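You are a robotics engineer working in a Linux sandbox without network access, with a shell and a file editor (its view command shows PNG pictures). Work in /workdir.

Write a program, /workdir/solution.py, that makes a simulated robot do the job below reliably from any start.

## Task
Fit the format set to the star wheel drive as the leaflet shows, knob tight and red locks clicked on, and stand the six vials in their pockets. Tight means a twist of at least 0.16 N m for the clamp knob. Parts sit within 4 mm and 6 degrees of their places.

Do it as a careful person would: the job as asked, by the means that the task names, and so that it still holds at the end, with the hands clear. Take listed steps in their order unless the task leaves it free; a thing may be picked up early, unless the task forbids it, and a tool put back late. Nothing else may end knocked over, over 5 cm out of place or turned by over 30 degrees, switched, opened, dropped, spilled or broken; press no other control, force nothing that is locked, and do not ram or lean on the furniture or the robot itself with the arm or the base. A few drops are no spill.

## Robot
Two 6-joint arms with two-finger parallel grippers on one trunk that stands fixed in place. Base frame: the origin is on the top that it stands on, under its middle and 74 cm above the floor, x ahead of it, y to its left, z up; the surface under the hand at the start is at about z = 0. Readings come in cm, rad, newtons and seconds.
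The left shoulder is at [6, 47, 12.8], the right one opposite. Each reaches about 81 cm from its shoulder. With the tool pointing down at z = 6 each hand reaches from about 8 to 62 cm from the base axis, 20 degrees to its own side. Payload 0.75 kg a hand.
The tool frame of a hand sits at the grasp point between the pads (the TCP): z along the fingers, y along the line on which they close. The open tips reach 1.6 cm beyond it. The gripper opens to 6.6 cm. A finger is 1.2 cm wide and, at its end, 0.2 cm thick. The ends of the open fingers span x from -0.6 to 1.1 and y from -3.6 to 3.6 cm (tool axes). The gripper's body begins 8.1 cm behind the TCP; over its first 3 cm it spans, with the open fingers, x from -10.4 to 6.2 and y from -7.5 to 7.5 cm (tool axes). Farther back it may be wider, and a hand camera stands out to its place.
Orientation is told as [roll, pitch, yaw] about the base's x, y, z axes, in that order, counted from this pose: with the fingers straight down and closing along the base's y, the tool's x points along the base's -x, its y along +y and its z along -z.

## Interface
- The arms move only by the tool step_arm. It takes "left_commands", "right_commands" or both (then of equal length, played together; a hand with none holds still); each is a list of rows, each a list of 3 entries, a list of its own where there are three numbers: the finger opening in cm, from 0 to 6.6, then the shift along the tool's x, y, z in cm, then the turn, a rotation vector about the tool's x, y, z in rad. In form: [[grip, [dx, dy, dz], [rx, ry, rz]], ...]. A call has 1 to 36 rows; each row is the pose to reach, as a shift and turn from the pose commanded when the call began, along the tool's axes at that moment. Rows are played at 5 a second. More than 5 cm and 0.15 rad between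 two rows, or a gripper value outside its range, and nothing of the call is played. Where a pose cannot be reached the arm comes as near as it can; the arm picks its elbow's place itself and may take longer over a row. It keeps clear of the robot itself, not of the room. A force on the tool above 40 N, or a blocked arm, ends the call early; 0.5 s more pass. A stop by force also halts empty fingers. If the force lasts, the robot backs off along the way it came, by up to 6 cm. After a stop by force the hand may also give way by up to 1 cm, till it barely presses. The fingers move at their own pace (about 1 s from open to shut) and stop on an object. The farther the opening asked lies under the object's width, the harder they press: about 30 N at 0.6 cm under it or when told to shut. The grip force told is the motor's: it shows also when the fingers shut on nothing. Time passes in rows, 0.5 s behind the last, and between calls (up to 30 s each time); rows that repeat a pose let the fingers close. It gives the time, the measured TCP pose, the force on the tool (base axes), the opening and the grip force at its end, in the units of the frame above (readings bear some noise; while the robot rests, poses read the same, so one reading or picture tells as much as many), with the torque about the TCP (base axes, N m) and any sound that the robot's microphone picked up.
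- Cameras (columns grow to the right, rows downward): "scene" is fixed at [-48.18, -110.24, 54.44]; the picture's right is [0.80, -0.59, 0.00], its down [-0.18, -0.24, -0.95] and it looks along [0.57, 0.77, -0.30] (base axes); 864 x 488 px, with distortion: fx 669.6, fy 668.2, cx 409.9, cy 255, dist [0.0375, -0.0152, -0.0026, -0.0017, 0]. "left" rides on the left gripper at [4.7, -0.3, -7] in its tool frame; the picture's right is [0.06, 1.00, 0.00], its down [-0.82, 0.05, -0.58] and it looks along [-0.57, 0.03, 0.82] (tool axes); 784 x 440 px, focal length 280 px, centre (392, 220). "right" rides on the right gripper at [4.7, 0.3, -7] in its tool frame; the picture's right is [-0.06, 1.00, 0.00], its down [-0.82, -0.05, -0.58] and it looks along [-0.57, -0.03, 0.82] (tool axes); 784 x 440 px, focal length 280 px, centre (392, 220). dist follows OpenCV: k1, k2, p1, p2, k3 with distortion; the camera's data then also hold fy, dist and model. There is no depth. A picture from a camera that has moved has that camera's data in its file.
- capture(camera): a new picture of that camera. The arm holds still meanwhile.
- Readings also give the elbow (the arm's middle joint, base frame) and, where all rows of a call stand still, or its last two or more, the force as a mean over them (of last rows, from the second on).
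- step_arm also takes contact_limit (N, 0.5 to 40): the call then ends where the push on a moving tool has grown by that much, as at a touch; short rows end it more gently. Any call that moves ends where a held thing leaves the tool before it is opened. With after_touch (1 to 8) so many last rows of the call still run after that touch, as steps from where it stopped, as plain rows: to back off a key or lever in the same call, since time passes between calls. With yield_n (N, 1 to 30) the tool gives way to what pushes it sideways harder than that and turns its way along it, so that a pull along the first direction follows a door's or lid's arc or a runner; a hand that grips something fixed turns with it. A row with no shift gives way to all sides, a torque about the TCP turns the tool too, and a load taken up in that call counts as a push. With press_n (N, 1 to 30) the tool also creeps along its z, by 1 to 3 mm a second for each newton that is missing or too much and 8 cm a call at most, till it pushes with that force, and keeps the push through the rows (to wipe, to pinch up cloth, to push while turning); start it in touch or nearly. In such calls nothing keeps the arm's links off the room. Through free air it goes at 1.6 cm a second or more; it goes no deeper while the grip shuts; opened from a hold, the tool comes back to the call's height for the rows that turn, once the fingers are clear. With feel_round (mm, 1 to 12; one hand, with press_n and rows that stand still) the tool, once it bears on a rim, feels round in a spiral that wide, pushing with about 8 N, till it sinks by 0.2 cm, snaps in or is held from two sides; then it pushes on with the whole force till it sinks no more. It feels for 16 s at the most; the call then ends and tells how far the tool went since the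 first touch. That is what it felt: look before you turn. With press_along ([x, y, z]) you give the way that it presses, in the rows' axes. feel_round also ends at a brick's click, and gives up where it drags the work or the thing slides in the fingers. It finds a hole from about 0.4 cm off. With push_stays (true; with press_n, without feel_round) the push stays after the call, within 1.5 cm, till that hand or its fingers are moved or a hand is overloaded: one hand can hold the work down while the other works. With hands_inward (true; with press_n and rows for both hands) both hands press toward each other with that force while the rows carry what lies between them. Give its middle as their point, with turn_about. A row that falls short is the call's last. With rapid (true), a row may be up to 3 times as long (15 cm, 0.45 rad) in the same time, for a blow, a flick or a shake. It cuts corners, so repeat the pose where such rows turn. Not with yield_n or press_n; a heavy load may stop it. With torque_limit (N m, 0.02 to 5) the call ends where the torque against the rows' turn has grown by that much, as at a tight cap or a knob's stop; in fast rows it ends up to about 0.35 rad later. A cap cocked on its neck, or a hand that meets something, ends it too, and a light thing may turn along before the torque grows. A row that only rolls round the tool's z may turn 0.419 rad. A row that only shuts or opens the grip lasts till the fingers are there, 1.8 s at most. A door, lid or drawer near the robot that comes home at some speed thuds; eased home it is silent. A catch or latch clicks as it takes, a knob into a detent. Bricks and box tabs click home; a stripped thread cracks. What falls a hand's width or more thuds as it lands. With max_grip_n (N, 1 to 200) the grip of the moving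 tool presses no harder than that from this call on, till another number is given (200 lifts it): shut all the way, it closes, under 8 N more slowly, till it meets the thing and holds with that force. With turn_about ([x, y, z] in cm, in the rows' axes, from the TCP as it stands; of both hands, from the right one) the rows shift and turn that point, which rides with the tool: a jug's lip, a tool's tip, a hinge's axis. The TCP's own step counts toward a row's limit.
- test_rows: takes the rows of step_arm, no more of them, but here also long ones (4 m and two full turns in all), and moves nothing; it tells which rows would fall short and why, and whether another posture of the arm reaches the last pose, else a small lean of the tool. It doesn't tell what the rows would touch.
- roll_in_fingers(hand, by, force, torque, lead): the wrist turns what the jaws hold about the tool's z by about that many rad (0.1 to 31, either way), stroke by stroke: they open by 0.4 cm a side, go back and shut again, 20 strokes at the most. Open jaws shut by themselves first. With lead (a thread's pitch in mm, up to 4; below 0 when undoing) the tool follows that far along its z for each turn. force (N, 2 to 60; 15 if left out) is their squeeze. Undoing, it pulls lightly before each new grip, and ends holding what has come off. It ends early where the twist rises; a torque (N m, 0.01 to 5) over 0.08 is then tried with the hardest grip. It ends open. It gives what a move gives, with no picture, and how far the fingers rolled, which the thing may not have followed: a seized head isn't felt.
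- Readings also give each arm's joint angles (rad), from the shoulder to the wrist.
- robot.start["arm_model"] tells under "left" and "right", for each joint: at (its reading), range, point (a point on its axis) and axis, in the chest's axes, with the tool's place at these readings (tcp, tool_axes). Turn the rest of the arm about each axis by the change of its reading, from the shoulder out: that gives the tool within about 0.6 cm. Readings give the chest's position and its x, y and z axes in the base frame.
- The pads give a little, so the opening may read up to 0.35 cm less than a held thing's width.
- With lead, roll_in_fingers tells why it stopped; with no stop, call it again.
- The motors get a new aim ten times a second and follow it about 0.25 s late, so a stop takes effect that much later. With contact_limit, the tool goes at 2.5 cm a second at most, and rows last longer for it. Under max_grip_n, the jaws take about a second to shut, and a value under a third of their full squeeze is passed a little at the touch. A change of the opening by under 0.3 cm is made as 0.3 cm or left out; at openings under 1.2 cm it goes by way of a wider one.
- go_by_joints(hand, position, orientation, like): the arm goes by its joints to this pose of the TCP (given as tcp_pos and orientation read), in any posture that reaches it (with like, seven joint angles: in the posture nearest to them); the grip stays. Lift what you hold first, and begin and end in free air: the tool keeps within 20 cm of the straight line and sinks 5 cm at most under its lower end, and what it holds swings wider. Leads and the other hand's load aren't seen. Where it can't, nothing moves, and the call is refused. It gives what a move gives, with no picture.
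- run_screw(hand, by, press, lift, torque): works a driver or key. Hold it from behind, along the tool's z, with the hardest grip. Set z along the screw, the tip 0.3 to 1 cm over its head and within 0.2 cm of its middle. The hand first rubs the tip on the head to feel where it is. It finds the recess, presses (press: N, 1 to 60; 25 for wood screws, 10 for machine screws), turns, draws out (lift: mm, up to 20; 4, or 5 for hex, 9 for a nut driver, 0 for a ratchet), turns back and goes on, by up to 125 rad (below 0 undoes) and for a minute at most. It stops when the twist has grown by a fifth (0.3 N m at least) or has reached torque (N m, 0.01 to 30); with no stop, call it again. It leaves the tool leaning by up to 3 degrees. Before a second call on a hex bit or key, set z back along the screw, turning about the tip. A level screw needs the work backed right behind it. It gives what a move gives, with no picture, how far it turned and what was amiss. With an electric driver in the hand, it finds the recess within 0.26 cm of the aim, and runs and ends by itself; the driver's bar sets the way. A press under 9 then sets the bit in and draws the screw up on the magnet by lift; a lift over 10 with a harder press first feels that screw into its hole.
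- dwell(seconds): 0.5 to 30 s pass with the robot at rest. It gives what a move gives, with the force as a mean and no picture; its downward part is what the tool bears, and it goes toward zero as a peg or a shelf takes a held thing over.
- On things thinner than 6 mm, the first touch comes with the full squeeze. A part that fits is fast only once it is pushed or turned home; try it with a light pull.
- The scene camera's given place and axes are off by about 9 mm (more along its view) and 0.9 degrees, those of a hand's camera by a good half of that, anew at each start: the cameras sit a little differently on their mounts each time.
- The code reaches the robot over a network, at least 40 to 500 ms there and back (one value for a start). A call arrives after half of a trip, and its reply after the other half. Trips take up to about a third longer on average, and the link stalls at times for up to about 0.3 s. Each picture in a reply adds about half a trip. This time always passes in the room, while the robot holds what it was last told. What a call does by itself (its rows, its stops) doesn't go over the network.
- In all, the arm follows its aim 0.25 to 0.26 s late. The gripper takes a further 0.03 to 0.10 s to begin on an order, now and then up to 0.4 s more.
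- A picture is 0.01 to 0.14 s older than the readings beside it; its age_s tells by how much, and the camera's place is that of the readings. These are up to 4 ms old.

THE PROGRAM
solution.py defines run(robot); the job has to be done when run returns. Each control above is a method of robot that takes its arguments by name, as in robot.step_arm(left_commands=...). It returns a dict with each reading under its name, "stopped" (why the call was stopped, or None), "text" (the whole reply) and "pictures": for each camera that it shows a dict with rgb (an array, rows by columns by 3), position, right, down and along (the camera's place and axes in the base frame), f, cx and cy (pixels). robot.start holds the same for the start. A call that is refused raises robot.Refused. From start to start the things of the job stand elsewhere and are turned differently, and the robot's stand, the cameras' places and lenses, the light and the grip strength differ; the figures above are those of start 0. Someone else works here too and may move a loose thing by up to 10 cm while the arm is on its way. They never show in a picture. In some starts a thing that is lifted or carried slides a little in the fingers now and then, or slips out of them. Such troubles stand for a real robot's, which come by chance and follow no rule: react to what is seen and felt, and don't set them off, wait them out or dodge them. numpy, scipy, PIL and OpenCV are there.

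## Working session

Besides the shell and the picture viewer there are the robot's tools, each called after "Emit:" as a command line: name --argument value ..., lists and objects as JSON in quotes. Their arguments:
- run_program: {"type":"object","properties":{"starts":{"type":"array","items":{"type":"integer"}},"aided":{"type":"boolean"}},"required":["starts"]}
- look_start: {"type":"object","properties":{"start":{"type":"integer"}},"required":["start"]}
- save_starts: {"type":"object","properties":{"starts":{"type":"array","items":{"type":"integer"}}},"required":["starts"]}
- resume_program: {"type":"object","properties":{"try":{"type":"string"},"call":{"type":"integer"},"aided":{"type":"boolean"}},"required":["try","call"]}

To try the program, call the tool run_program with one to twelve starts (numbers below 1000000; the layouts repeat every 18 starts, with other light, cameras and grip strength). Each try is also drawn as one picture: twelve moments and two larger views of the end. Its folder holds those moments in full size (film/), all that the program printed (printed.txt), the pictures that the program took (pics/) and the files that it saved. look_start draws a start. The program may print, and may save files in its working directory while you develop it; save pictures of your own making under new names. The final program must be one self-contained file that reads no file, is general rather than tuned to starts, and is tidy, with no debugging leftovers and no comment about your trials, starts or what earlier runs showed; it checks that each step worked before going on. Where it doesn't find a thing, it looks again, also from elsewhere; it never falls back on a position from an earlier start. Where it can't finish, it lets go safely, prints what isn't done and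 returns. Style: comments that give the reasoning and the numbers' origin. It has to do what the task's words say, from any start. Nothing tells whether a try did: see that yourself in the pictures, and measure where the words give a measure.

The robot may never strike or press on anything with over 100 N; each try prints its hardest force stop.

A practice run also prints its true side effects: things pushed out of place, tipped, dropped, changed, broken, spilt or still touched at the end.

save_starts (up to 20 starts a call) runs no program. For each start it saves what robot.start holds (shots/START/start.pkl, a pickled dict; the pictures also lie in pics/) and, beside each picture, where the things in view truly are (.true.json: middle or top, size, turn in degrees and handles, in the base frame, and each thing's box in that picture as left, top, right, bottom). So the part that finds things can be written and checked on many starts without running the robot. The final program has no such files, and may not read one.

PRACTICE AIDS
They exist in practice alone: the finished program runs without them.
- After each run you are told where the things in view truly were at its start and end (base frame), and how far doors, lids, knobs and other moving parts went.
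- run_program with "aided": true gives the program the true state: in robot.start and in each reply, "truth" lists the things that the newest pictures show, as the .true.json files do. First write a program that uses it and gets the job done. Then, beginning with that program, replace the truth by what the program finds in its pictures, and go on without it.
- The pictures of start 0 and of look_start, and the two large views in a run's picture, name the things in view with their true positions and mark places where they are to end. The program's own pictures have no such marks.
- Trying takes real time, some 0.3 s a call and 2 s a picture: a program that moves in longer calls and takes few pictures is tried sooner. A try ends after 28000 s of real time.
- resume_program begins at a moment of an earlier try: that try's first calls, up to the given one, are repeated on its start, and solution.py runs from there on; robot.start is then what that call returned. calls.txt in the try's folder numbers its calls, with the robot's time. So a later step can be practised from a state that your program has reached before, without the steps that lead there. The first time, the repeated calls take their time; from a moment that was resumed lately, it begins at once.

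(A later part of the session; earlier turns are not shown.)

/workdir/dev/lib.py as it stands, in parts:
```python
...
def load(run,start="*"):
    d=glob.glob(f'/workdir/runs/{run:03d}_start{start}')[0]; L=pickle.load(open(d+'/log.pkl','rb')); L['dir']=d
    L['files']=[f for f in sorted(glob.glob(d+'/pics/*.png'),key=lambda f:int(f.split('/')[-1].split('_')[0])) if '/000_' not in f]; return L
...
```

```bash
cd /workdir; cat src/e_arm.py; cat src/h_plan.py
```

```text
# ---------------------------------------------------------------- the arms

OPEN = 6.6
JOINTS = [0, 1, 3, 4, 5, 6]   # the third of the seven readings is a joint that these arms don't have
STIFFNESS = np.array([27, 165, 141, 6.5, 23, 6.5])     # of the joints in N m a rad, as the arm gives way to a push


class Trouble(Exception):
    """A step didn't work; it may be tried again."""


class Arm:
    """One arm. Its joints are counted alike for both arms: waist, shoulder, elbow, roll, pitch, roll.

    The motors' readings are off by a constant angle in each joint, and the camera sits a little off on
    its mount. Calibration finds both; every pose that goes in or out here is a true one.
    """

    def __init__(self, robot, name):
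        self.robot, self.name = robot, name
        self.side = 1 if name == 'left' else -1
        model, chest = robot.start['arm_model'][name], np.array(robot.start['chest position'])
        shoulder, elbow, wrist = np.array(model['point'])[[1, 3, 5]]
        self.shoulder = shoulder + chest
        self.upper, self.fore, self.hand = norm(elbow - shoulder), norm(wrist - elbow), norm(model['tcp'] - wrist)
        self.crank = np.arccos((elbow - shoulder)[2] / self.upper) - model['at'][1]
        self.limits = np.array(model['range'])[JOINTS]
        s = self.side
        axes = np.array([[0.06 * s, -0.818, -0.573], [0.998, 0.049 * s, 0.035 * s], [0, -0.574, 0.819]])
        self.given_mount = pose([4.7, -0.3 * s, -7], rot(rotvec(axes)))
        self.errors = np.zeros(17)     # 6 joint offsets, the camera's nudge on its mount, the base's shift and lean
        self.biases = []               # of the TCP readings against the poses that come with the pictures
        self.grey = None               # the table's colour in this arm's camera
        self.grip = OPEN
        self.load = self.hold = self.width = None      # the thing in the fingers, its pose in tool axes, its width
        self.heard = ''                # the sounds since this was last emptied
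        self.read(robot.start)
        self.lag = np.zeros(6)         # how far each joint's command leads its reading

    # -- kinematics

    def forward(self, q):
        base = rz(q[0])
        R = base @ ry(q[1] + q[2])
        wrist = self.shoulder + base @ ry(q[1] + self.crank) @ UP * self.upper + R[:, 2] * self.fore
        R = R @ rz(q[3]) @ ry(q[4]) @ rz(q[5])
        return pose(wrist + R[:, 2] * self.hand, R)

    def inverse(self, T):
        """The joints for a pose, elbow up and wrist unflipped; too far a pose gets the stretched arm."""
        w = T[:3, 3] - T[:3, 2] * self.hand - self.shoulder
        a, b = self.upper, self.fore
        d = np.clip(norm(w), 5, a + b - 0.01)
        upper = np.arctan2(norm(w[:2]), w[2]) - np.arccos((a * a + d * d - b * b) / (2 * a * d))
        q = [heading(w), upper - self.crank, np.arccos((d * d - a * a - b * b) / (2 * a * b)) + self.crank]
        R = (rz(q[0]) @ ry(q[1] + q[2])).T @ T[:3, :3]
        return np.r_[q, np.arctan2(R[1, 2], R[0, 2]), np.arccos(np.clip(R[2, 2], -1, 1)), np.arctan2(R[2, 1], -R[2, 0])]

    def base(self, errors):
        return pose(self.shoulder + errors[12:15], rot([*errors[15:], 0])) @ pose(-self.shoulder)

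    def tool_at(self, q, errors=None):
        errors = self.errors if errors is None else errors
        return self.base(errors) @ self.forward(q + errors[:6])

    def mount(self, errors=None):
        return nudge(self.given_mount, (self.errors if errors is None else errors)[6:12])

    def joints_for(self, T):
        return self.inverse(inv(self.base(self.errors)) @ T) - self.errors[:6]

    def stretch(self, T):
        """The wrist's distance from the shoulder; the arm is straight at 60.6."""
        return norm(T[:3, 3] - T[:3, 2] * self.hand - self.shoulder)

    def reaches(self, T, stretch=57.5):
        """Near full stretch the joints' friction reads as 30 N and more, and the hand can't be guided."""
        if self.stretch(T) > stretch:
            return False
        q = self.joints_for(T)
        return bool((q > self.limits[:, 0] + 0.1).all() and (q < self.limits[:, 1] - 0.1).all()
                    and q[4] > 0.3 and abs(q[3]) < 1.6 and self.elbow_is_clear(q))

    def elbow_is_clear(self, q, slack=0.0):
        """A folded arm leans back. On the left a wall stands beside the table, so there the block at the
        top of the upper arm (10 cm wide, 5 deep) stays within 13 cm of the shoulder."""
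        corners = np.array([[-2.5, 5, 32.5], [-2.5, -5, 32.5]]) @ (rz(q[0]) @ ry(q[1])).T
        return self.side < 0 or corners[:, 1].max() < 13 + slack

    @property
    def tool(self):
        return self.tool_at(self.q)

    @property
    def held(self):
        """The pose of the thing in the fingers."""
        return self.tool @ self.hold

    @property
    def grips(self):
        """Whether the fingers stand as wide as the thing: the pads give by up to 0.35 cm."""
        return -0.65 < self.opening - self.width < 0.5

    # -- readings

    def read(self, reply):
        roll, pitch, yaw = reply[self.name + '_orientation']
        self.reading = pose(reply[self.name + '_tcp_pos'], rz(yaw) @ ry(pitch) @ rx(roll) @ ry(pi))
        bias = np.median(self.biases, 0) if self.biases else np.zeros(6)
        self.q = self.inverse(nudge(self.reading, bias))
        self.opening = reply[self.name + '_opening']
        self.twist = float(np.dot(reply[self.name + '_ft_torque'], -self.reading[:3, 2]))     # against a clockwise roll
        self.heard += reply.get('heard') or ''

    def look(self):
        picture = self.robot.capture(camera=self.name)['pictures'][self.name]
        axes = np.array([picture['right'], picture['down'], picture['along']]).T
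        read = pose(picture['position'], rot(rotvec(axes))) @ inv(self.given_mount)
        self.biases.append(gap(read, self.reading))
        view = View(picture, None)
        view.arm, view.q, view.opening = self, self.inverse(read), self.opening
        return self.place(view)

    def place(self, view):
        """Gives one of this arm's views its pose, by what is known of the errors now."""
        view.tool = self.tool_at(view.q)
        view.camera = view.tool @ self.mount()
        view.block_fingers(view.tool, view.opening)
        return view

    # -- motion

    def play_band(self, q):
        """How far each joint's command must lead for it to move down and up: its friction, as measured.

        The shoulder's grows with the reach, as it then carries more.
        """
        reach = self.upper * sin(q[1] + self.crank) + self.fore * sin(q[1] + q[2])
        shoulder = (-0.012 - 0.0007 * max(reach - 28, -8), 0.014 - 0.0002 * (reach - 28))
        return np.array([[-0.003, shoulder[0], -0.009, -0.003, -0.004, -0.004],
                         [0.003, shoulder[1], 0.007, 0.003, 0.004, 0.004]])

    def leads(self, path):
        """The commands that make the joints follow a path, and the last one's lead."""
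        turned_at, lag, commands = self.q, self.lag, []
        for q in path:
            low, high = self.play_band(q)
            moved = q - turned_at
            wanted = np.where(moved > 0.001, high, np.where(moved < -0.001, low, lag))
            lag = lag + np.clip(wanted - lag, -0.02, 0.02) if len(commands) < len(path) - 1 else wanted
            turned_at = np.where(abs(moved) > 0.001, q, turned_at)
            commands.append(q + lag)
        return commands, lag

    def play(self, rows, command, **options):
        try:
            reply = self.robot.step_arm(**{self.name + '_commands': rows}, **options)
        except self.robot.Refused as refusal:
            raise Trouble(f'a move was refused ({refusal})') from refusal
        self.read(reply)
        # After a stop the robot commands the pose that it measures.
        self.lag = np.zeros(6) if reply['stopped'] else command - self.q
        return reply

    def send(self, commands):
        """Plays rows that lead to these commanded joints, counted from the present command."""
        back = inv(self.forward(self.q + self.lag))
        steps = [back @ self.forward(q) for q in commands]
        return self.play([[float(self.grip), T[:3, 3].tolist(), rotvec(T[:3, :3]).tolist()] for T in steps], commands[-1])

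    def follow(self, path):
        """Goes through free air along these joints, one set a row, with the friction allowed for."""
        while len(path):
            # A call has 36 rows at most, and a row's rotation vector can't pass half a turn.
            turns = [norm(gap(self.forward(q), self.reading)[3:]) for q in path[:35]]
            n = next((k for k, turn in enumerate(turns) if turn > 2.8), len(turns))
            part, path, begin = path[:n], path[n:], self.q
            commands, lag = self.leads(part)
            reply = self.send(commands if len(path) else commands + commands[-1:])
            if reply['stopped'] or norm(gap(self.forward(self.q), self.forward(part[-1]))[:3]) > 3:
                raise Trouble(f'the {self.name} arm was held up ({reply["stopped"]})')
            # A joint that has moved stands at the edge of its band, wherever the command was thought to be.
            slid = (abs(self.q - begin) > 0.006) & ((self.q - begin) * lag > 0)
            self.lag = np.where(slid, lag, self.eased())

    def rows_between(self, at, length, turn, speed):
        """Joints along at(0..1), eased in and out, at no more than speed cm and 0.12 rad a row."""
        n = int(1.2 * max(length / speed, turn / 0.12)) + 1
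        t = np.arange(1, n + 1) / n
        return [at(s) for s in t - 0.2 * sin(2 * pi * t) / (2 * pi)]

    def line(self, begin, goal, speed=2.5):
        """The joints on the straight way between two poses."""
        step = gap(goal, begin)
        return self.rows_between(lambda s: self.joints_for(nudge(begin, step * s)),
                                 norm(step[:3]), norm(step[3:]), speed)

    def move(self, goal, speed=2.5):
        self.follow(self.line(self.tool, goal, speed))

    def swing(self, begin, end):
        """The joints on the way between two sets, never lower than the straight line between their ends."""
        heights = [self.tool_at(q)[2, 3] for q in (begin, end)]

        def at(s):
            q = begin + (end - begin) * s
            T = self.tool_at(q)
            return self.joints_for(lifted(T, max(0, heights[0] + (heights[1] - heights[0]) * s - T[2, 3])))

        way = [self.tool_at(at(s)) for s in np.linspace(0, 1, 13)]
        steps = np.array([gap(a, b) for a, b in zip(way, way[1:])])
        return self.rows_between(at, 12 * norm(steps[:, :3], axis=1).max(), 12 * norm(steps[:, 3:], axis=1).max(), 3.4)

        self.grip = opening
        return self.send([self.q + self.lag])

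    def sink(self, goal, speed):
        """Goes straight toward a pose that may lie beyond a touch. Each cm beyond it presses with about 5 N."""
        return self.send(self.leads(self.line(self.tool, goal, speed))[0])

    def eased(self):
        """The commands' lead without any push."""
        return np.clip(self.lag, *self.play_band(self.q))

    def glide(self, command, rest=0):
        """Brings the command there in steps of 0.03 rad at most, and keeps it for rest rows more."""
        now = self.q + self.lag
        return self.send([*np.linspace(now, command, int(abs(command - now).max() / 0.03) + 3)[1:]] + [command] * rest)

    def relax(self):
        """Takes the push off, so that the hand stays where it is when the fingers open."""
        return self.glide(self.q + self.eased())

    def bearing_down(self, goal, force):
        """The command that keeps the load right over goal, at its present height, and presses it down with force N.

        A command that just lies lower would also push it outward, by a third as much: the joints give way unevenly.
        """
        q = self.joints_for(lifted(goal, self.held[2, 3] - goal[2, 3]) @ inv(self.hold))
        heights = np.array([(self.tool_at(q + step) @ self.hold)[2, 3] for step in np.eye(7, 6) * 1e-3])
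        levers = (heights[:6] - heights[6]) / 1e-3 / 100
        return q + self.eased() - force * levers / STIFFNESS

    def rub(self, goal, reach, rows, twist):
        """Scans a patch reach cm to every side of goal under a push of 4 N: the waist sweeps, the wrist shakes.

        The shoulder and the elbow stick and then jump, so they are left out. The commands go 1.6 times as
        far, as the soft joints follow only in part.
        """
        k = np.arange(1, rows + 1)
        steps = np.zeros((rows, 6))
        steps[:, 0] = 1.6 * reach / norm((self.tool[:3, 3] - self.shoulder)[:2]) * sin(2 * pi * k / rows)
        steps[:, 4] = (1.6 * reach / self.hand + 0.004) * np.array([0, 1, 1, 0, -1, -1])[k % 6]
        steps[:, 5] = twist * sin(2 * pi * k / 9)
        return self.send(self.bearing_down(goal, 4) + steps)

    def roll(self, angle, pace, **options):
        """Turns the last joint alone, by pace rad a row. Above 0 is clockwise, seen along the fingers."""
        turns = np.linspace(0, angle, int(abs(angle) / pace) + 2)[1:]
        rows = [[float(self.grip), [0, 0, 0], [0, 0, turn]] for turn in turns.tolist()]
        return self.play(rows, self.q + self.lag + np.eye(6)[5] * angle, **options)


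# ---------------------------------------------------------------- choosing grasps

STEP = np.radians(15)
HAND_SPAN = 14     # nothing that stands farther than this from a part is in the hand's way


def grasp(kind, yaw, tilt):
    """The tool's pose in the part's frame. Only the last cm of the fingers touches, around x = 0.3.

    An upright knob is taken on the tool's axis, so that the wrist can turn it.
    """
    R = tool_turn(yaw, tilt)
    pad = np.array([0.0 if kind is KNOB and abs(tilt) < 0.01 else 0.3, 0, FINGER_TIP - kind.depth])
    hold = 0.7 if by_boss(kind, tilt) else kind.hold
    if abs(tilt) < 1 and kind in (RING, WASHER, WHEEL, GUIDE):
        # On a flat part, the lower corner of a tilted fingertip must not reach deeper than a level one.
        hold += max((R @ (pad - [x, 0, FINGER_TIP]))[2] for x in (-0.2, 0.85)) - kind.depth
    # A guide is taken at that place on its arc where the fingers close squarely across it.
    along = GUIDE_CIRCLE * (rz(off_centre(kind, yaw))[:, 0] - [1, 0, 0])
    return pose(UP * hold + along - R @ pad, R)


def off_centre(kind, yaw):
    return wrap(yaw - pi / 2, pi) * (kind is GUIDE)


def by_boss(kind, tilt):
    """A knob that stands on its head is taken by the boss."""
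    return kind is KNOB and abs(tilt) > 2


def grip_width(kind, tilt):
    return 2.25 if by_boss(kind, tilt) else kind.width


def jaw_opening(kind, tilt):
    """Wide enough for a part that is 5 mm off, or a knob taken across its lobes."""
    return min(OPEN, grip_width(kind, tilt) + (1.6 if kind is KNOB else 1.1))


def pose_cost(arm, bodies, T, opening, rise):
    """How awkward it is to come down to T from rise cm above; infinite where that can't be done."""
    if T[2, 2] > -0.5 or abs(T[2, 1]) > 0.6 or not arm.reaches(T) or not arm.reaches(lifted(T, rise), 58.6):
        return np.inf
    gaps = clearances(bodies, T, hand_points(opening))
    if gaps.min() < 0:
        return np.inf
    q = arm.joints_for(T)
    strain = (max(arm.stretch(lifted(T, rise)) - 52, 0) / 5) ** 2 + q[3] ** 2 + (q[5] / 2.2) ** 2 + max(0.8 - q[4], 0) * 4
    return strain + 6 * np.exp(-gaps[1:] / 0.35).sum() + 0.5 * np.exp(-gaps[1:] / 1.2).sum()


class Move:
    """One arm takes a part with the grasp (yaw, tilt) and brings it to the pose goal."""

    def __init__(self, cost, thing, arm, yaw, tilt, goal):
        self.cost, self.thing, self.arm, self.tilt, self.goal = cost, thing, arm, tilt, goal
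        self.grasp = grasp(thing.kind, yaw, tilt)
        self.width, self.opening = grip_width(thing.kind, tilt), jaw_opening(thing.kind, tilt)


def cheapest(moves):
    return min(filter(None, moves), key=lambda move: move.cost, default=None)


class Planner:
    """Weighs the ways to bring one part somewhere, with the table as it is now.

    After a failure the costs are shaken by up to whim, so that the next try goes another way.
    If the part is set down, then beyond the hand's span from the parts in shunned.
    """

    # Tilts of the fingers against the part's axis; those past 50 degrees serve to turn a part over.
    TILTS = np.radians(np.arange(-170, 181, 10))

    def __init__(self, arms, bench, thing, whim=0, shunned=()):
        self.arms, self.bench, self.thing, self.kind = arms, bench, thing, thing.kind
        self.whim, self.dice, self.shunned = whim, np.random.default_rng(whim), shunned
        self.bodies = bench.bodies(without=thing)
        self.known = {}

    def costs(self, arm, X, tilt, rise):
        """The cost of each direction of the grasp, for the part at X."""
        key = arm.name, X.tobytes(), tilt, rise
            costs = np.array([pose_cost(arm, self.bodies, X @ grasp(self.kind, yaw, tilt), jaw_opening(self.kind, tilt), rise)
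                              for yaw in self.kind.grips])
            if self.kind is KNOB and not by_boss(KNOB, tilt):
                # Every other direction meets two lobes head on: that will do for carrying, but not for turning.
                costs[1::2] += 0.5 if tilt else np.inf
            self.known[key] = costs + self.whim * self.dice.random(len(costs))

    def move(self, X, goal, seat=None):
        """The best single move from X to goal, or None. The goal may be turned as the part's symmetry allows.

        Into a seat the fingers tilt by 40 degrees at most, and not at all for the knob; a guide is held at its middle.
        """
        rise, most_tilt = (seat.top + 0.8 - goal[2, 3], 0.7 * (self.kind is not KNOB)) if seat else (4.0, pi)
        lever = abs(off_centre(self.kind, self.kind.grips)) * (1e6 if seat else 6)
        best, grips = None, self.kind.grips
        turns = grips[:, None] - grips
        alike = abs(wrap(turns, self.kind.period or STEP)) < 1e-6
        # Upright fingers hold best; a part that lies over needs them tilted anyway.
        tilt_cost = 3.0 if max(lean_of(X), lean_of(goal)) < 0.8 else 0.0
        for tilt in sorted(self.TILTS[abs(self.TILTS) <= most_tilt], key=abs):
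            base = tilt_cost * tilt ** 2
            for arm in self.arms:
                if best and base > best.cost:
                    return best
                taking = self.costs(arm, X, tilt, 5.0) + np.where(lever < 99, lever, np.inf)
                if taking.min() == np.inf:
                    continue
                total = np.where(alike, base + taking[:, None] + self.costs(arm, goal, tilt, rise), np.inf)
                # All else being equal, the wrist had better roll little between the two places.
                total = total + 0.1 * abs(wrap(heading(goal[:3, 0]) - heading(X[:3, 0]) - turns))
                i, j = np.unravel_index(total.argmin(), total.shape)
                if total[i, j] < (best.cost if best else np.inf):
                    best = Move(total[i, j], self.thing, arm, grips[i], tilt, goal @ pose(R=rz(-turns[i, j])))
        return best

    def to_seat(self, seat):
        return self.move(self.thing.X, seat.X, seat)

    def free_places(self):
        """Places on the bare table with room for the part and the fingers, 5 cm apart, within easy reach first."""
        grid = np.array([[x, y, 0.5] for x in np.arange(8, 60, 1.5) for y in np.arange(-45, 45, 1.5)])
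        room = np.min([prism.distance(apply(body.back, grid)) - body.room for body in self.bodies for prism in body.prisms], 0)
        need = 4.0 if self.kind is GUIDE else self.kind.radius + 1.2
        places = []
        for k in np.argsort(-room):
            if (room[k] > need and self.bench.on_table(grid[k], 8) and not self.bench.behind_drive(grid[k])
                    and all(norm(grid[k] - t.middle) > HAND_SPAN for t in self.shunned)
                    and all(norm(grid[k] - grid[j]) > 5 for j in places)):
                places.append(k)
        places.sort(key=lambda k: norm(grid[k] - self.bench.drive[:3, 3]) - 4 * min(room[k] - need, 5))
        return grid[places] * [1, 1, 0]

    def has_room(self, X):
        skin = np.c_[self.kind.skin, np.zeros(len(self.kind.skin))]
        return clearances(self.bodies, X, skin)[1:].min() > 1.0

    def via(self, turns, onward):
        """The best move to a free place, in one of these turns, from which onward(pose) finds a next move."""
        moves = []
        for place in self.free_places():
            for R in turns:
                Y = pose(place - R @ UP * self.kind.height / 2 * [1, 1, 0] - UP * self.kind.lowest(pose(R=R))[2], R)
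                first = self.has_room(Y) and self.move(self.thing.X, Y)
                second = first and onward(Y)
                if second:
                    first.cost += second.cost
                    moves.append(first)
            if len(moves) >= 6:
                break
        return cheapest(moves)

    def stopover(self, seat):
        """A move to the table that brings the part nearer to being fitted, or None.

        One move turns a part by about 100 degrees at most, so one that stands on its head is laid down first.
        """
        yaws = [rz(k * pi / 6) for k in range(12)]
        move = self.via(yaws if self.kind is GUIDE else yaws[:1], lambda Y: self.move(Y, seat.X, seat))
        if move or pi / 2 not in self.kind.leans:
            return move
        return self.via([R @ ry(pi / 2) @ rz(pi / 6) for R in yaws], lambda Y: self.move(Y, pose([*Y[:2, 3], 0])))
```

```bash
cd /workdir/dev; cat sm.py z_log.py build.sh x_job.py; grep -n "" ../runs/019_start6/out.txt | sed -n '/\b318\b/,+60p' | head -5; ls ../runs/019_start6 | head
```

```text
"""short summary of a run: python3 sm.py RUN [start] [-v]"""
import sys,glob,re
run=int(sys.argv[1]); st=sys.argv[2] if len(sys.argv)>2 else '*'
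for d in sorted(glob.glob(f'/workdir/runs/{run:03d}_start{st}')):
    print('####',d.split('/')[-1]); out=[]
    for l in open(d+'/out.txt'):
        l=l.rstrip()
        if l.startswith('=='): out.append('|'+l.split()[1][:4]+l.split()[-2])
        elif l.startswith(' take'): w=l.split(); out.append('T'+w[3][:2]+w[4 if w[4] in 'lr' else 5])
        elif l.startswith('  descend'): out.append('d'+'R'*l.count('R'))
        elif l.startswith('  hold'):
            v=[float(x) for x in re.search(r'\[(.*?)\]',l).group(1).split()]
            if max(map(abs,v[:3]))>3.5 or max(map(abs,v[3:5]))>4: out.append('H'+l.split()[1]+str(v).replace(',',''))
        elif l.startswith('  aim'):
            v=[float(x) for x in re.search(r'\[(.*?)\]',l).group(1).split()]
            if max(map(abs,v[:2]))>1.2: out.append('A'+str(v).replace(',',''))
        elif l.startswith('  seen'):
            v=[float(x) for x in re.search(r'\[(.*?)\]',l).group(1).split()]
            if 'MISS' in l or max(map(abs,v[:3]))>3: out.append('\n'+l+'\n')
        elif l.startswith('  click'): out.append('c'+l.split()[1][0]+l.split()[2])
        elif l.startswith('  screw'): out.append('screw '+l.split()[1]+' %d strokes '%l.count('|')+' '.join(l.split()[-4:]))
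        elif l.startswith('end'): out.append('\n'+re.sub(r"\(\d+, 'snap'\),? ?",'.',l)[:300])
        else: out.append('\n'+l[:200]+'\n')
    print(re.sub(r' *\n[ \n]*','\n ',' '.join(out)).strip())


# ---- development logging
import pickle, time, traceback
LOG = dict(calls=[], fits=[], views=[], notes=[])
class Logged:
    def __init__(s, robot):
        s._r = robot; s.start = robot.start; s.Refused = robot.Refused; s.n = 0; s.caps = 0; s.truth = robot.start.get('truth')
        LOG['start'] = s.strip(robot.start)
    def strip(s, r):
        r = dict(r); r['pictures'] = {c: {k: v for k, v in p.items() if k != 'rgb'} for c, p in r.get('pictures', {}).items()}; return r
    def __getattr__(s, name):
        def call(**k):
            r = getattr(s._r, name)(**k); s.n += 1; s.caps += len(r.get('pictures', {}))
            if r.get('truth') and r.get('pictures'): s.truth = r['truth']
            LOG['calls'].append((name, k, s.strip(r)))
            if r.get('stopped'): print('   [call', s.n, name, 'stopped:', r['stopped'], ']')
            return r
        return call
_look = Arm.look
def look(self):
    v = _look(self); v.id = len(LOG['views'])
    LOG['views'].append(dict(hand=self.name, pic=self.robot.caps - 1, call=self.robot.n, camera=v.camera, tool=v.tool, q=v.q, opening=self.opening, truth=self.robot.truth)); return v
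Arm.look = look
_fit = Fit.__init__
def fit_init(self, views, model, guess, sigma, *a, **k):
    _fit(self, views, model, guess, sigma, *a, **k)
    name = next((n for n, m in globals().items() if m is model or (isinstance(m, Kind) and m.model is model)), None)
    if name and all(hasattr(v, 'id') for v in views):
        LOG['fits'].append(dict(views=[v.id for v in views], cams=[v.camera for v in views], model=name, guess=guess, sigma=sigma, X=self.X, q=self.quality, n=self.count))
Fit.__init__ = fit_init
_run = run
def run(robot):
    import builtins; out = open('out.txt', 'w'); globals()['print'] = lambda *a, **k: builtins.print(*a, file=out, flush=True)
    np.set_printoptions(precision=1, suppress=True, linewidth=200, formatter={'float': lambda x: '%.1f' % x})
    t = time.time(); r = Logged(robot); globals()['ROBOT'] = r
    try:
        _run(r)
    except Exception:
        print(traceback.format_exc()[-1500:])
    finally:
        pickle.dump(LOG, open('log.pkl', 'wb')); builtins.print('real', round(time.time() - t), 's; cpu', round(time.process_time()), 'calls', r.n, 'pics', r.caps)
#!/bin/bash
# usage: build.sh experiment.py  -> solution.py with logging
cd /workdir; cat src/[a-y]_*.py ${1:+dev/$1} dev/z_log.py > solution.py; python3 -m py_compile solution.py


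# ---- tracing
MM = np.array([10, 10, 10, 57.3, 57.3, 57.3])
def traced(cls, name):
    def deco(f):
        old = getattr(cls, name) if cls else globals()[name]
        def new(*a, **k): return f(old, *a, **k)
        setattr(cls, name, new) if cls else globals().__setitem__(name, new)
    return deco
def now(): return next(c[2]['time_s'] for c in LOG['calls'][::-1] if 'time_s' in c[2])
def V(a): return '[' + ' '.join('%.1f' % x for x in a) + ']'
def snap(job):
    LOG.setdefault('snap', []).append(dict(call=ROBOT.n, things=[(t.kind.name, t.X, t.lost, t.fitted) for t in job.bench.things], seats=[(s.X, job.bench.things.index(s.thing) if s.thing else None) for s in job.seats],
        board=job.bench.board, leaflet=job.bench.leaflet, place=job.calibration.place, arms=[(a.errors, a.grey, a.lag, a.grip, a.biases[-9:]) for a in job.arms], out=job.out.name))
@traced(Job, 'survey')
def _(old, job):
    old(job); LOG['cal'] = (job.calibration.place, [a.errors for a in job.arms]); globals()['JOB'] = job
    print('survey t%.0f cpu%.0f' % (now(), time.process_time()), V(job.calibration.place * [1, 1, 57.3]), 'missing', [t.kind.name for t in job.bench.things if t.lost])
@traced(Job, 'fill')
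def _(old, job, seat):
    snap(job); print('== %s call %d t%.0f' % (seat.kind.name, ROBOT.n, now())); return old(job, seat)
@traced(Job, 'search')
def _(old, job, kind):
    n = ROBOT.caps; before = {t: t.X for t in job.bench.loose(kind) if t.lost}; old(job, kind)
    print(' search', kind.name, ROBOT.caps - n, 'pics', ['LOST' if t.lost else (V(t.middle), 'lean %.0f' % (57.3 * lean_of(t.X)), 'was', X is not None and V(X[:3, 3])) for t, X in before.items()])
@traced(Job, 'take')
def _(old, job, m):
    X = m.thing.X; n = ROBOT.n
    try: old(job, m)
    finally: print(' take c%d p%d %s %s tilt %.0f cost %.0f at %s to %s seen %s' % (n, ROBOT.caps, m.thing.kind.name[:5], m.arm.name[0], m.tilt * 57.3, m.cost, V(X[:3, 3]), V(m.goal[:3, 3]), V(gap(m.thing.X, X) * MM)), 'down', V(gap(m.arm.tool, m.thing.X @ m.grasp)[:3] * 10), 'open', m.arm.opening)
@traced(Job, 'check_hold')
def _(old, job, arm):
    H = arm.hold; n = len(LOG['fits'])
    try: return old(job, arm)
    finally: print('  hold p%d q%s' % (ROBOT.caps, ' '.join('%.2f' % f['q'] for f in LOG['fits'][n:n + 1] + sorted(LOG['fits'][n + 1:], key=lambda f: -f['q'])[:1])), V(gap(arm.hold, H) * MM), 'open', arm.opening, 'z %.2f' % arm.held[2, 3])
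@traced(Job, 'aim')
def _(old, job, view, seat, goal):
    r = old(job, view, seat, goal); f = LOG['fits'][-1]; print('  aim q%.2f n%d' % (f['q'], f['n']), V((gap(r, goal) * MM)[[0, 1, 5]])); return r
TRACE = []
@traced(Job, 'descend')
def _(old, job, arm, seat, goal):
    TRACE.clear(); TRACE.append(goal); h = V(gap(arm.held, goal) * MM)
    try: return old(job, arm, seat, goal)
    finally: print('  descend from', h, ' '.join(TRACE[1:]), 'end', V(gap(arm.held, goal) * MM)); TRACE.clear()
for name in ('sink', 'rub'):
    @traced(Arm, name)
    def _(old, arm, *a, name=name):
        r = old(arm, *a)
        if TRACE: TRACE.append('%s%.2f' % (name[0].upper() if name == 'rub' else '', arm.held[2, 3]) + (V(gap(arm.held, TRACE[0])[:2] * 10) if len(TRACE) == 1 or name == 'rub' else ''))
        return r
@traced(Job, 'click')
def _(old, job, arm):
    n = ROBOT.n; r = old(arm); print('  click', r, ROBOT.n - n, 'pushes', repr(arm.heard), 'z %.2f' % arm.held[2, 3]); return r
ROLLS = []
@traced(Arm, 'roll')
def _(old, arm, angle, *a, **k):
    r = old(arm, angle, *a, **k); ROLLS.append(('|' if angle < 0 else '%.2f%s@%.1f' % (arm.twist, 'S' * bool(r['stopped']), arm.q[5]))); return r
@traced(Job, 'screw')
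def _(old, job, arm, opening):
    ROLLS.clear(); r = old(job, arm, opening); print('  screw', r, ' '.join(ROLLS), repr(arm.heard)); return r
@traced(Job, 'seen_at')
def _(old, job, view, thing):
    n = len(LOG['fits']); r = old(job, view, thing); f = max(LOG['fits'][n:], key=lambda f: f['q'] * (f['n'] > 20))
    if not thing.fitted: print('  seen p%d %s q%.2f n%d' % (ROBOT.caps, 'MISSING' * (r is None), f['q'], f['n']), V(gap(f['X'], thing.X) * MM))
    return r
@traced(Job, 'finish')
def _(old, job):
    old(job); print('end t%.0f cpu%.0f' % (now(), time.process_time()), 'heard', [(i, c[2]['heard']) for i, c in enumerate(LOG['calls']) if c[2].get('heard')])
calls.txt
film
film.png
log.pkl
out.txt
pics
printed.txt
solution.py
```

```bash
cd /workdir/dev; grep -n -A14 "== lock call 320" ../runs/019_start6/out.txt | cut -c1-260; cat > f1.py <<'E'
import sys,pickle,numpy as np
run,st,a,b=map(int,sys.argv[1:5])
L=pickle.load(open(f'/workdir/runs/{run:03d}_start{st}/log.pkl','rb'))
for i in range(a-1,b):
    n,k,r=L['calls'][i]
    if n!='step_arm': print(i+1,n); continue
    h='left' if 'left_commands' in k else 'right'
    rows=k[h+'_commands']
    print(i+1,h[0],len(rows),np.round(rows[-1][1],2),np.round(rows[-1][2],3),'pos',r[h+'_tcp_pos'],'F',r[h+'_ft_force'],'T',r[h+'_ft_torque'],'op',r[h+'_opening'],'q',np.round(np.array(r[h+'_joint angles'])[[0,1,3,4,5,6]],2),r.get('heard') or '', 'STOP'*bool(r['stopped']))
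E
python3 f1.py 19 6 322 344
```

```text
75:== lock call 320 t813
76- take c320 p72 lock l tilt 10 cost 6 at [15.9 -8.7 0.0] to [32.8 2.6 4.2] seen [1.0 1.2 0.0 -0.0 -0.1 0.0] down [-0.1 -0.3 -1.7] open 2.06
77-  hold p73 q0.72 0.72 [-0.7 -0.2 0.4 0.2 -0.2 -0.1] open 2.06 z 6.66
78-  aim q0.65 n32 [-0.2 -0.5 0.1]
79-  descend from [-0.5 0.7 14.6 0.1 0.2 0.2] 4.79[0.6 -0.1] 4.32 end [0.6 -0.6 1.2 -0.6 -0.5 -0.2]
80-  hold p74 q0.63 0.63 [0.1 0.3 -0.4 -0.5 0.1 0.2] open 2.06 z 4.35
81-   [call 336 step_arm stopped: stopped in row 3 (left hand): the force on the tool passed its limit at 40 N (the readings are from after the stop); the commanded pose is now the measured one ]
82-   [call 339 step_arm stopped: stopped in row 2 (left hand): the force on the tool passed its limit at 42 N (the readings are from after the stop); the commanded pose is now the measured one ]
83-   [call 340 step_arm stopped: stopped in row 5 (left hand): the force on the tool passed its limit at 40 N (the readings are from after the stop); the commanded pose is now the measured one ]
84-   [call 341 step_arm stopped: stopped in row 5 (left hand): the force on the tool passed its limit at 42 N (the readings are from after the stop); the commanded pose is now the measured one ]
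85-  click False 11 pushes '' z 4.13
86-  seen p75  q0.70 n91 [0.3 -0.2 1.1 -0.2 -0.5 0.2]
87-lock: it isn't fast
88- take c346 p76 lock l tilt 0 cost 8 at [32.8 2.6 4.3] to [32.8 2.6 4.2] seen [-0.4 -0.2 -0.6 0.2 0.4 0.0] down [0.5 -0.2 -0.1] open 2.0
89-  descend from [-0.1 -0.5 0.5 0.1 -0.0 0.2] 4.27[0.1 -0.3] end [0.1 -0.3 0.7 -0.2 -0.1 -0.1]
322 capture
323 l 8 [-0.14 -0.32  8.62] [0.016 0.01  0.013] pos [17.12, -7.22, 1.79] F [-0.1, -2.6, 4.5] T [0.36, -0.03, 0.05] op 3.31 q [ 1.4   0.74  1.14 -0.1   1.15  0.3 ]  
324 l 1 [ 0. -0.  0.] [ 0. -0. -0.] pos [17.09, -7.21, 1.67] F [-1.8, 10.5, 2.9] T [-0.25, -0.15, -0.02] op 2.06 q [ 1.4   0.75  1.14 -0.1   1.15  0.3 ]  
325 l 17 [ 2.95 19.9  -5.79] [-0.034  0.031 -0.312] pos [33.22, 4.28, 8.3] F [0.7, -2.3, 4.8] T [0.26, 0.22, 0.03] op 2.06 q [ 1.03  0.51  1.33 -0.08  1.21  0.23]  
326 capture
327 l 2 [ 0.21 -0.38  1.02] [-0.01   0.001  0.011] pos [33.15, 4.34, 7.32] F [2.1, -1.4, 5.5] T [0.2, 0.22, 0.01] op 2.06 q [ 1.04  0.52  1.35 -0.09  1.18  0.24]  
328 l 4 [ 0.04 -0.09  1.  ] [ 0.    -0.005  0.014] pos [33.23, 4.27, 6.44] F [1.5, -2.6, 5.7] T [0.21, 0.2, 0.09] op 2.06 q [ 1.04  0.52  1.37 -0.09  1.14  0.23]  
329 l 3 [ 0.13 -0.18  0.85] [ 0.006  0.001 -0.009] pos [33.22, 4.23, 5.96] F [3.6, -5.8, 12.3] T [0.29, 0.1, 0.01] op 2.06 q [ 1.04  0.53  1.38 -0.1   1.12  0.24]  
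330 capture
331 l 3 [0.72 0.02 0.65] [-0.002  0.029  0.002] pos [33.27, 4.27, 5.91] F [8.3, -11.1, 13.1] T [0.25, 0.08, 0.08] op 2.06 q [ 1.04  0.53  1.39 -0.09  1.12  0.24]  
332 l 3 [ 0.51 -0.    0.62] [-0.002  0.021  0.001] pos [33.27, 4.3, 5.91] F [13.0, -18.5, 18.8] T [0.13, 0.2, 0.08] op 2.06 q [ 1.03  0.52  1.39 -0.09  1.12  0.24]  
333 l 3 [ 0.29 -0.02  0.42] [-0.001  0.014  0.001] pos [33.27, 4.3, 5.91] F [11.0, -13.2, 18.0] T [-0.11, -0.06, 0.01] op 2.06 q [ 1.03  0.52  1.39 -0.09  1.12  0.24]  
334 l 3 [ 0.29 -0.01  0.42] [-0.001  0.014  0.001] pos [33.2, 4.35, 5.81] F [13.9, -17.5, 22.3] T [0.01, -0.04, 0.03] op 2.06 q [ 1.03  0.52  1.4  -0.09  1.11  0.24]  
335 l 3 [ 0.3  -0.02  0.52] [-0.001  0.014  0.003] pos [33.19, 4.37, 5.8] F [12.7, -15.0, 24.4] T [-0.33, -0.19, 0.03] op 2.06 q [ 1.03  0.52  1.4  -0.09  1.12  0.24]  
336 l 3 [ 0.28 -0.01  0.43] [-0.001  0.014 -0.001] pos [33.17, 4.33, 5.77] F [3.1, -6.4, 3.2] T [0.33, 0.16, 0.07] op 2.06 q [ 1.03  0.52  1.4  -0.09  1.11  0.24]  STOP
337 l 5 [ 2.73 -0.13  3.69] [-0.015  0.123  0.001] pos [33.17, 4.39, 5.8] F [12.0, -17.4, 25.1] T [-0.26, -0.14, -0.04] op 2.06 q [ 1.03  0.52  1.4  -0.09  1.11  0.24]  
338 l 3 [ 0.74 -0.16  1.05] [-0.003  0.035  0.002] pos [33.16, 4.43, 5.81] F [13.3, -15.4, 30.4] T [-0.75, -0.29, -0.12] op 2.06 q [ 1.03  0.52  1.4  -0.09  1.12  0.24]  
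339 l 3 [ 0.28 -0.01  0.41] [-0.001  0.014  0.002] pos [33.13, 4.37, 5.73] F [4.4, -7.9, 4.4] T [0.35, 0.23, 0.04] op 2.03 q [ 1.03  0.52  1.4  -0.08  1.11  0.24]  STOP
340 l 5 [ 3.68 -0.11  4.84] [-0.02   0.163  0.005] pos [33.12, 4.38, 5.73] F [4.0, -7.4, 4.2] T [0.35, 0.23, 0.07] op 2.03 q [ 1.03  0.52  1.4  -0.08  1.11  0.24]  STOP
341 l 5 [ 4.   -0.1   5.21] [-0.023  0.176  0.006] pos [33.1, 4.41, 5.73] F [4.1, -8.4, 3.9] T [0.36, 0.19, 0.08] op 2.0 q [ 1.03  0.52  1.4  -0.08  1.11  0.24]  STOP
342 l 2 [ 0.  0. -0.] [-0. -0. -0.] pos [33.1, 4.4, 5.74] F [4.8, -8.5, 1.8] T [0.39, 0.22, 0.09] op 2.0 q [ 1.03  0.52  1.4  -0.08  1.11  0.24]  
343 l 1 [ 0.  0. -0.] [-0. -0. -0.] pos [33.18, 4.44, 5.76] F [2.3, -1.9, 0.7] T [-0.07, 0.04, -0.03] op 3.31 q [ 1.03  0.52  1.4  -0.09  1.11  0.24]  
344 l 8 [ 0.15  0.41 -9.46] [ 0.002 -0.033 -0.009] pos [32.21, 5.62, 13.68] F [0.7, -1.1, -7.6] T [-0.21, -0.23, -0.09] op 3.31 q [ 1.04  0.4   1.33 -0.08  1.31  0.24]  
```

```bash
cd /workdir/dev; python3 sm.py 19 7 | cut -c1-200 | grep -v "force on the tool" | head -40;  python3 sm.py 19 14 | cut -c1-300 | head -40
```

```text
#### 019_start7
survey t166 cpu179 [38.1 -4.0 0.3] missing []
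 |bron65 Tlor Tlol Tbrl d |star111 Tstl d |star130 Tstl dR |wash148 Twal dR |knob167 Tknl Tknr
 knob: it is not to be seen in the fingers
 Hp53[-16.2 0.3 8.2 -4.4 -17.6 26.9] Tknr
 knob: it is not where it was
 Tknr d
 [call 245 step_arm stopped: stopped in row 21 (right hand): the torque grew by the amount asked; the commanded pose is now the measured one ]
 screw True 7 strokes -0.10S@2.3 0.33@2.3 0.38@2.4 '' |guid252 Tgur Tgul d |guid282 Tgur d |lock300 Tlol dR Hp71[-1.3 0.1 -0.9 -0.8 -5.9 -0.0]
 cF11
 lock: it isn't fast
 Tlol d cT0 |lock339 Tlol d cT0 |lock354 Tlor dR
 cF11
 lock: it isn't fast
 Tlor d
 cF11
 lock: it isn't fast
 Tlor d
 cF11
 lock: it isn't fast
 Tlor d
 cF11
 lock: it isn't fast
 Tlor d
 cF11
 lock: it isn't fast
 giving up: the lock could not be fitted
 not done: lock, lock, vial, vial, vial, vial, vial, vial
 end t952 cpu260 heard [..]
#### 019_start14
survey t170 cpu173 [32.5 1.0 -0.4] missing []
 |bron62 Tlol Tbrl d |star94 Tstl Hp35[0.7 -0.6 5.8 0.8 -0.0 4.8] d |star113 Tstl d |wash130 Twal d |knob146 Tknl Tknl Hp49[1.2 -0.4 -0.6 -7.3 0.2 6.8] Tknl d
 [call 219 step_arm stopped: stopped in row 18 (left hand): the torque grew by the amount asked; the commanded pose is now the measured one ]
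 screw True 7 strokes -0.31S@0.9 0.31@1.0 0.34@1.0 '' |guid226 Tgur Tgul d |guid257 Tgur d |lock275 Tlol d cT0 |lock291 Tlol d cT0 |lock307 Tlor d cT0 |lock323 Tlor
 lock: the right arm was held up (None)
 lock: a move was refused (row 4 steps farther than a row can; nothing moved)
 lock: a move was refused (row 4 steps farther than a row can; nothing moved)
 lock: a move was refused (row 4 steps farther than a row can; nothing moved)
 lock: a move was refused (row 4 steps farther than a row can; nothing moved)
 giving up: the lock could not be fitted
 not done: lock, vial, vial, vial, vial, vial, vial
 end t802 cpu232 heard [...]
```

```bash
cd /workdir/dev; grep -n -A9 "== lock" ../runs/019_start7/out.txt | cut -c1-220 | grep -v "force on the tool"
```

```text
67:== lock call 300 t687
68- take c300 p69 lock l tilt 10 cost 7 at [23.0 4.5 0.0] to [43.8 3.4 4.2] seen [1.3 -0.5 0.1 -0.0 -0.1 0.0] down [1.3 2.4 -2.2] open 2.06
69-  hold p70 q0.75 0.74 [-0.6 2.2 0.2 1.1 0.1 -0.5] open 2.06 z 6.88
70-  aim q0.58 n34 [-0.2 -0.2 -0.0]
71-  descend from [-2.1 -2.7 14.9 -0.2 0.4 0.0] 5.43[-0.9 -2.8] R4.28[0.1 0.2] 4.24 end [0.2 -0.0 0.4 -0.2 -0.1 -0.1]
72-  hold p71 q0.66 0.66 [-1.3 0.1 -0.9 -0.8 -5.9 -0.0] open 1.96 z 4.35
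--
86:== lock call 339 t754
87- take c339 p76 lock l tilt 10 cost 6 at [18.8 -6.6 0.0] to [32.3 3.3 4.2] seen [0.6 0.5 0.0 0.1 -0.3 0.0] down [2.1 0.7 -1.6] open 2.02
88-  hold p77 q0.75 0.75 [-0.6 2.1 0.9 0.3 0.1 -0.2] open 2.02 z 6.76
89-  aim q0.60 n43 [-0.2 -0.2 -0.0]
90-  descend from [-0.3 0.2 13.9 0.3 0.1 -0.0] 4.19[0.8 -0.4] 4.18 end [0.8 -0.6 -0.2 -0.1 -0.2 -0.1]
91-  hold p78 q0.70 0.70 [-0.4 0.1 -1.0 -0.2 -1.9 -0.1] open 1.96 z 4.28
92-  click True 0 pushes 'snap' z 4.28
93-  seen p79  q0.73 n92 [0.6 -0.3 1.3 0.0 -0.6 0.1]
94:== lock call 354 t780
95- take c354 p80 lock r tilt 0 cost 5 at [25.4 -1.6 0.0] to [32.3 -11.5 4.2] seen [-0.8 -0.7 0.2 -0.0 -0.1 -0.0] down [-1.9 2.3 4.3] open 2.07
96-  hold p81 q0.77 0.43 [-0.1 2.8 -0.6 0.4 -0.3 0.0] open 2.07 z 6.72
97-  aim q0.70 n29 [1.1 0.6 -0.0]
98-  descend from [1.7 -0.6 13.8 0.1 0.1 -0.1] 5.37[2.9 3.1] R4.48[-1.1 -0.7] 4.31 end [-1.0 -0.1 1.1 -0.2 -0.1 -0.0]
99-  hold p82 q0.76 0.75 [-0.3 0.1 -1.3 -0.3 0.6 -0.0] open 2.02 z 4.43
103-  click False 11 pushes '' z 3.65
```

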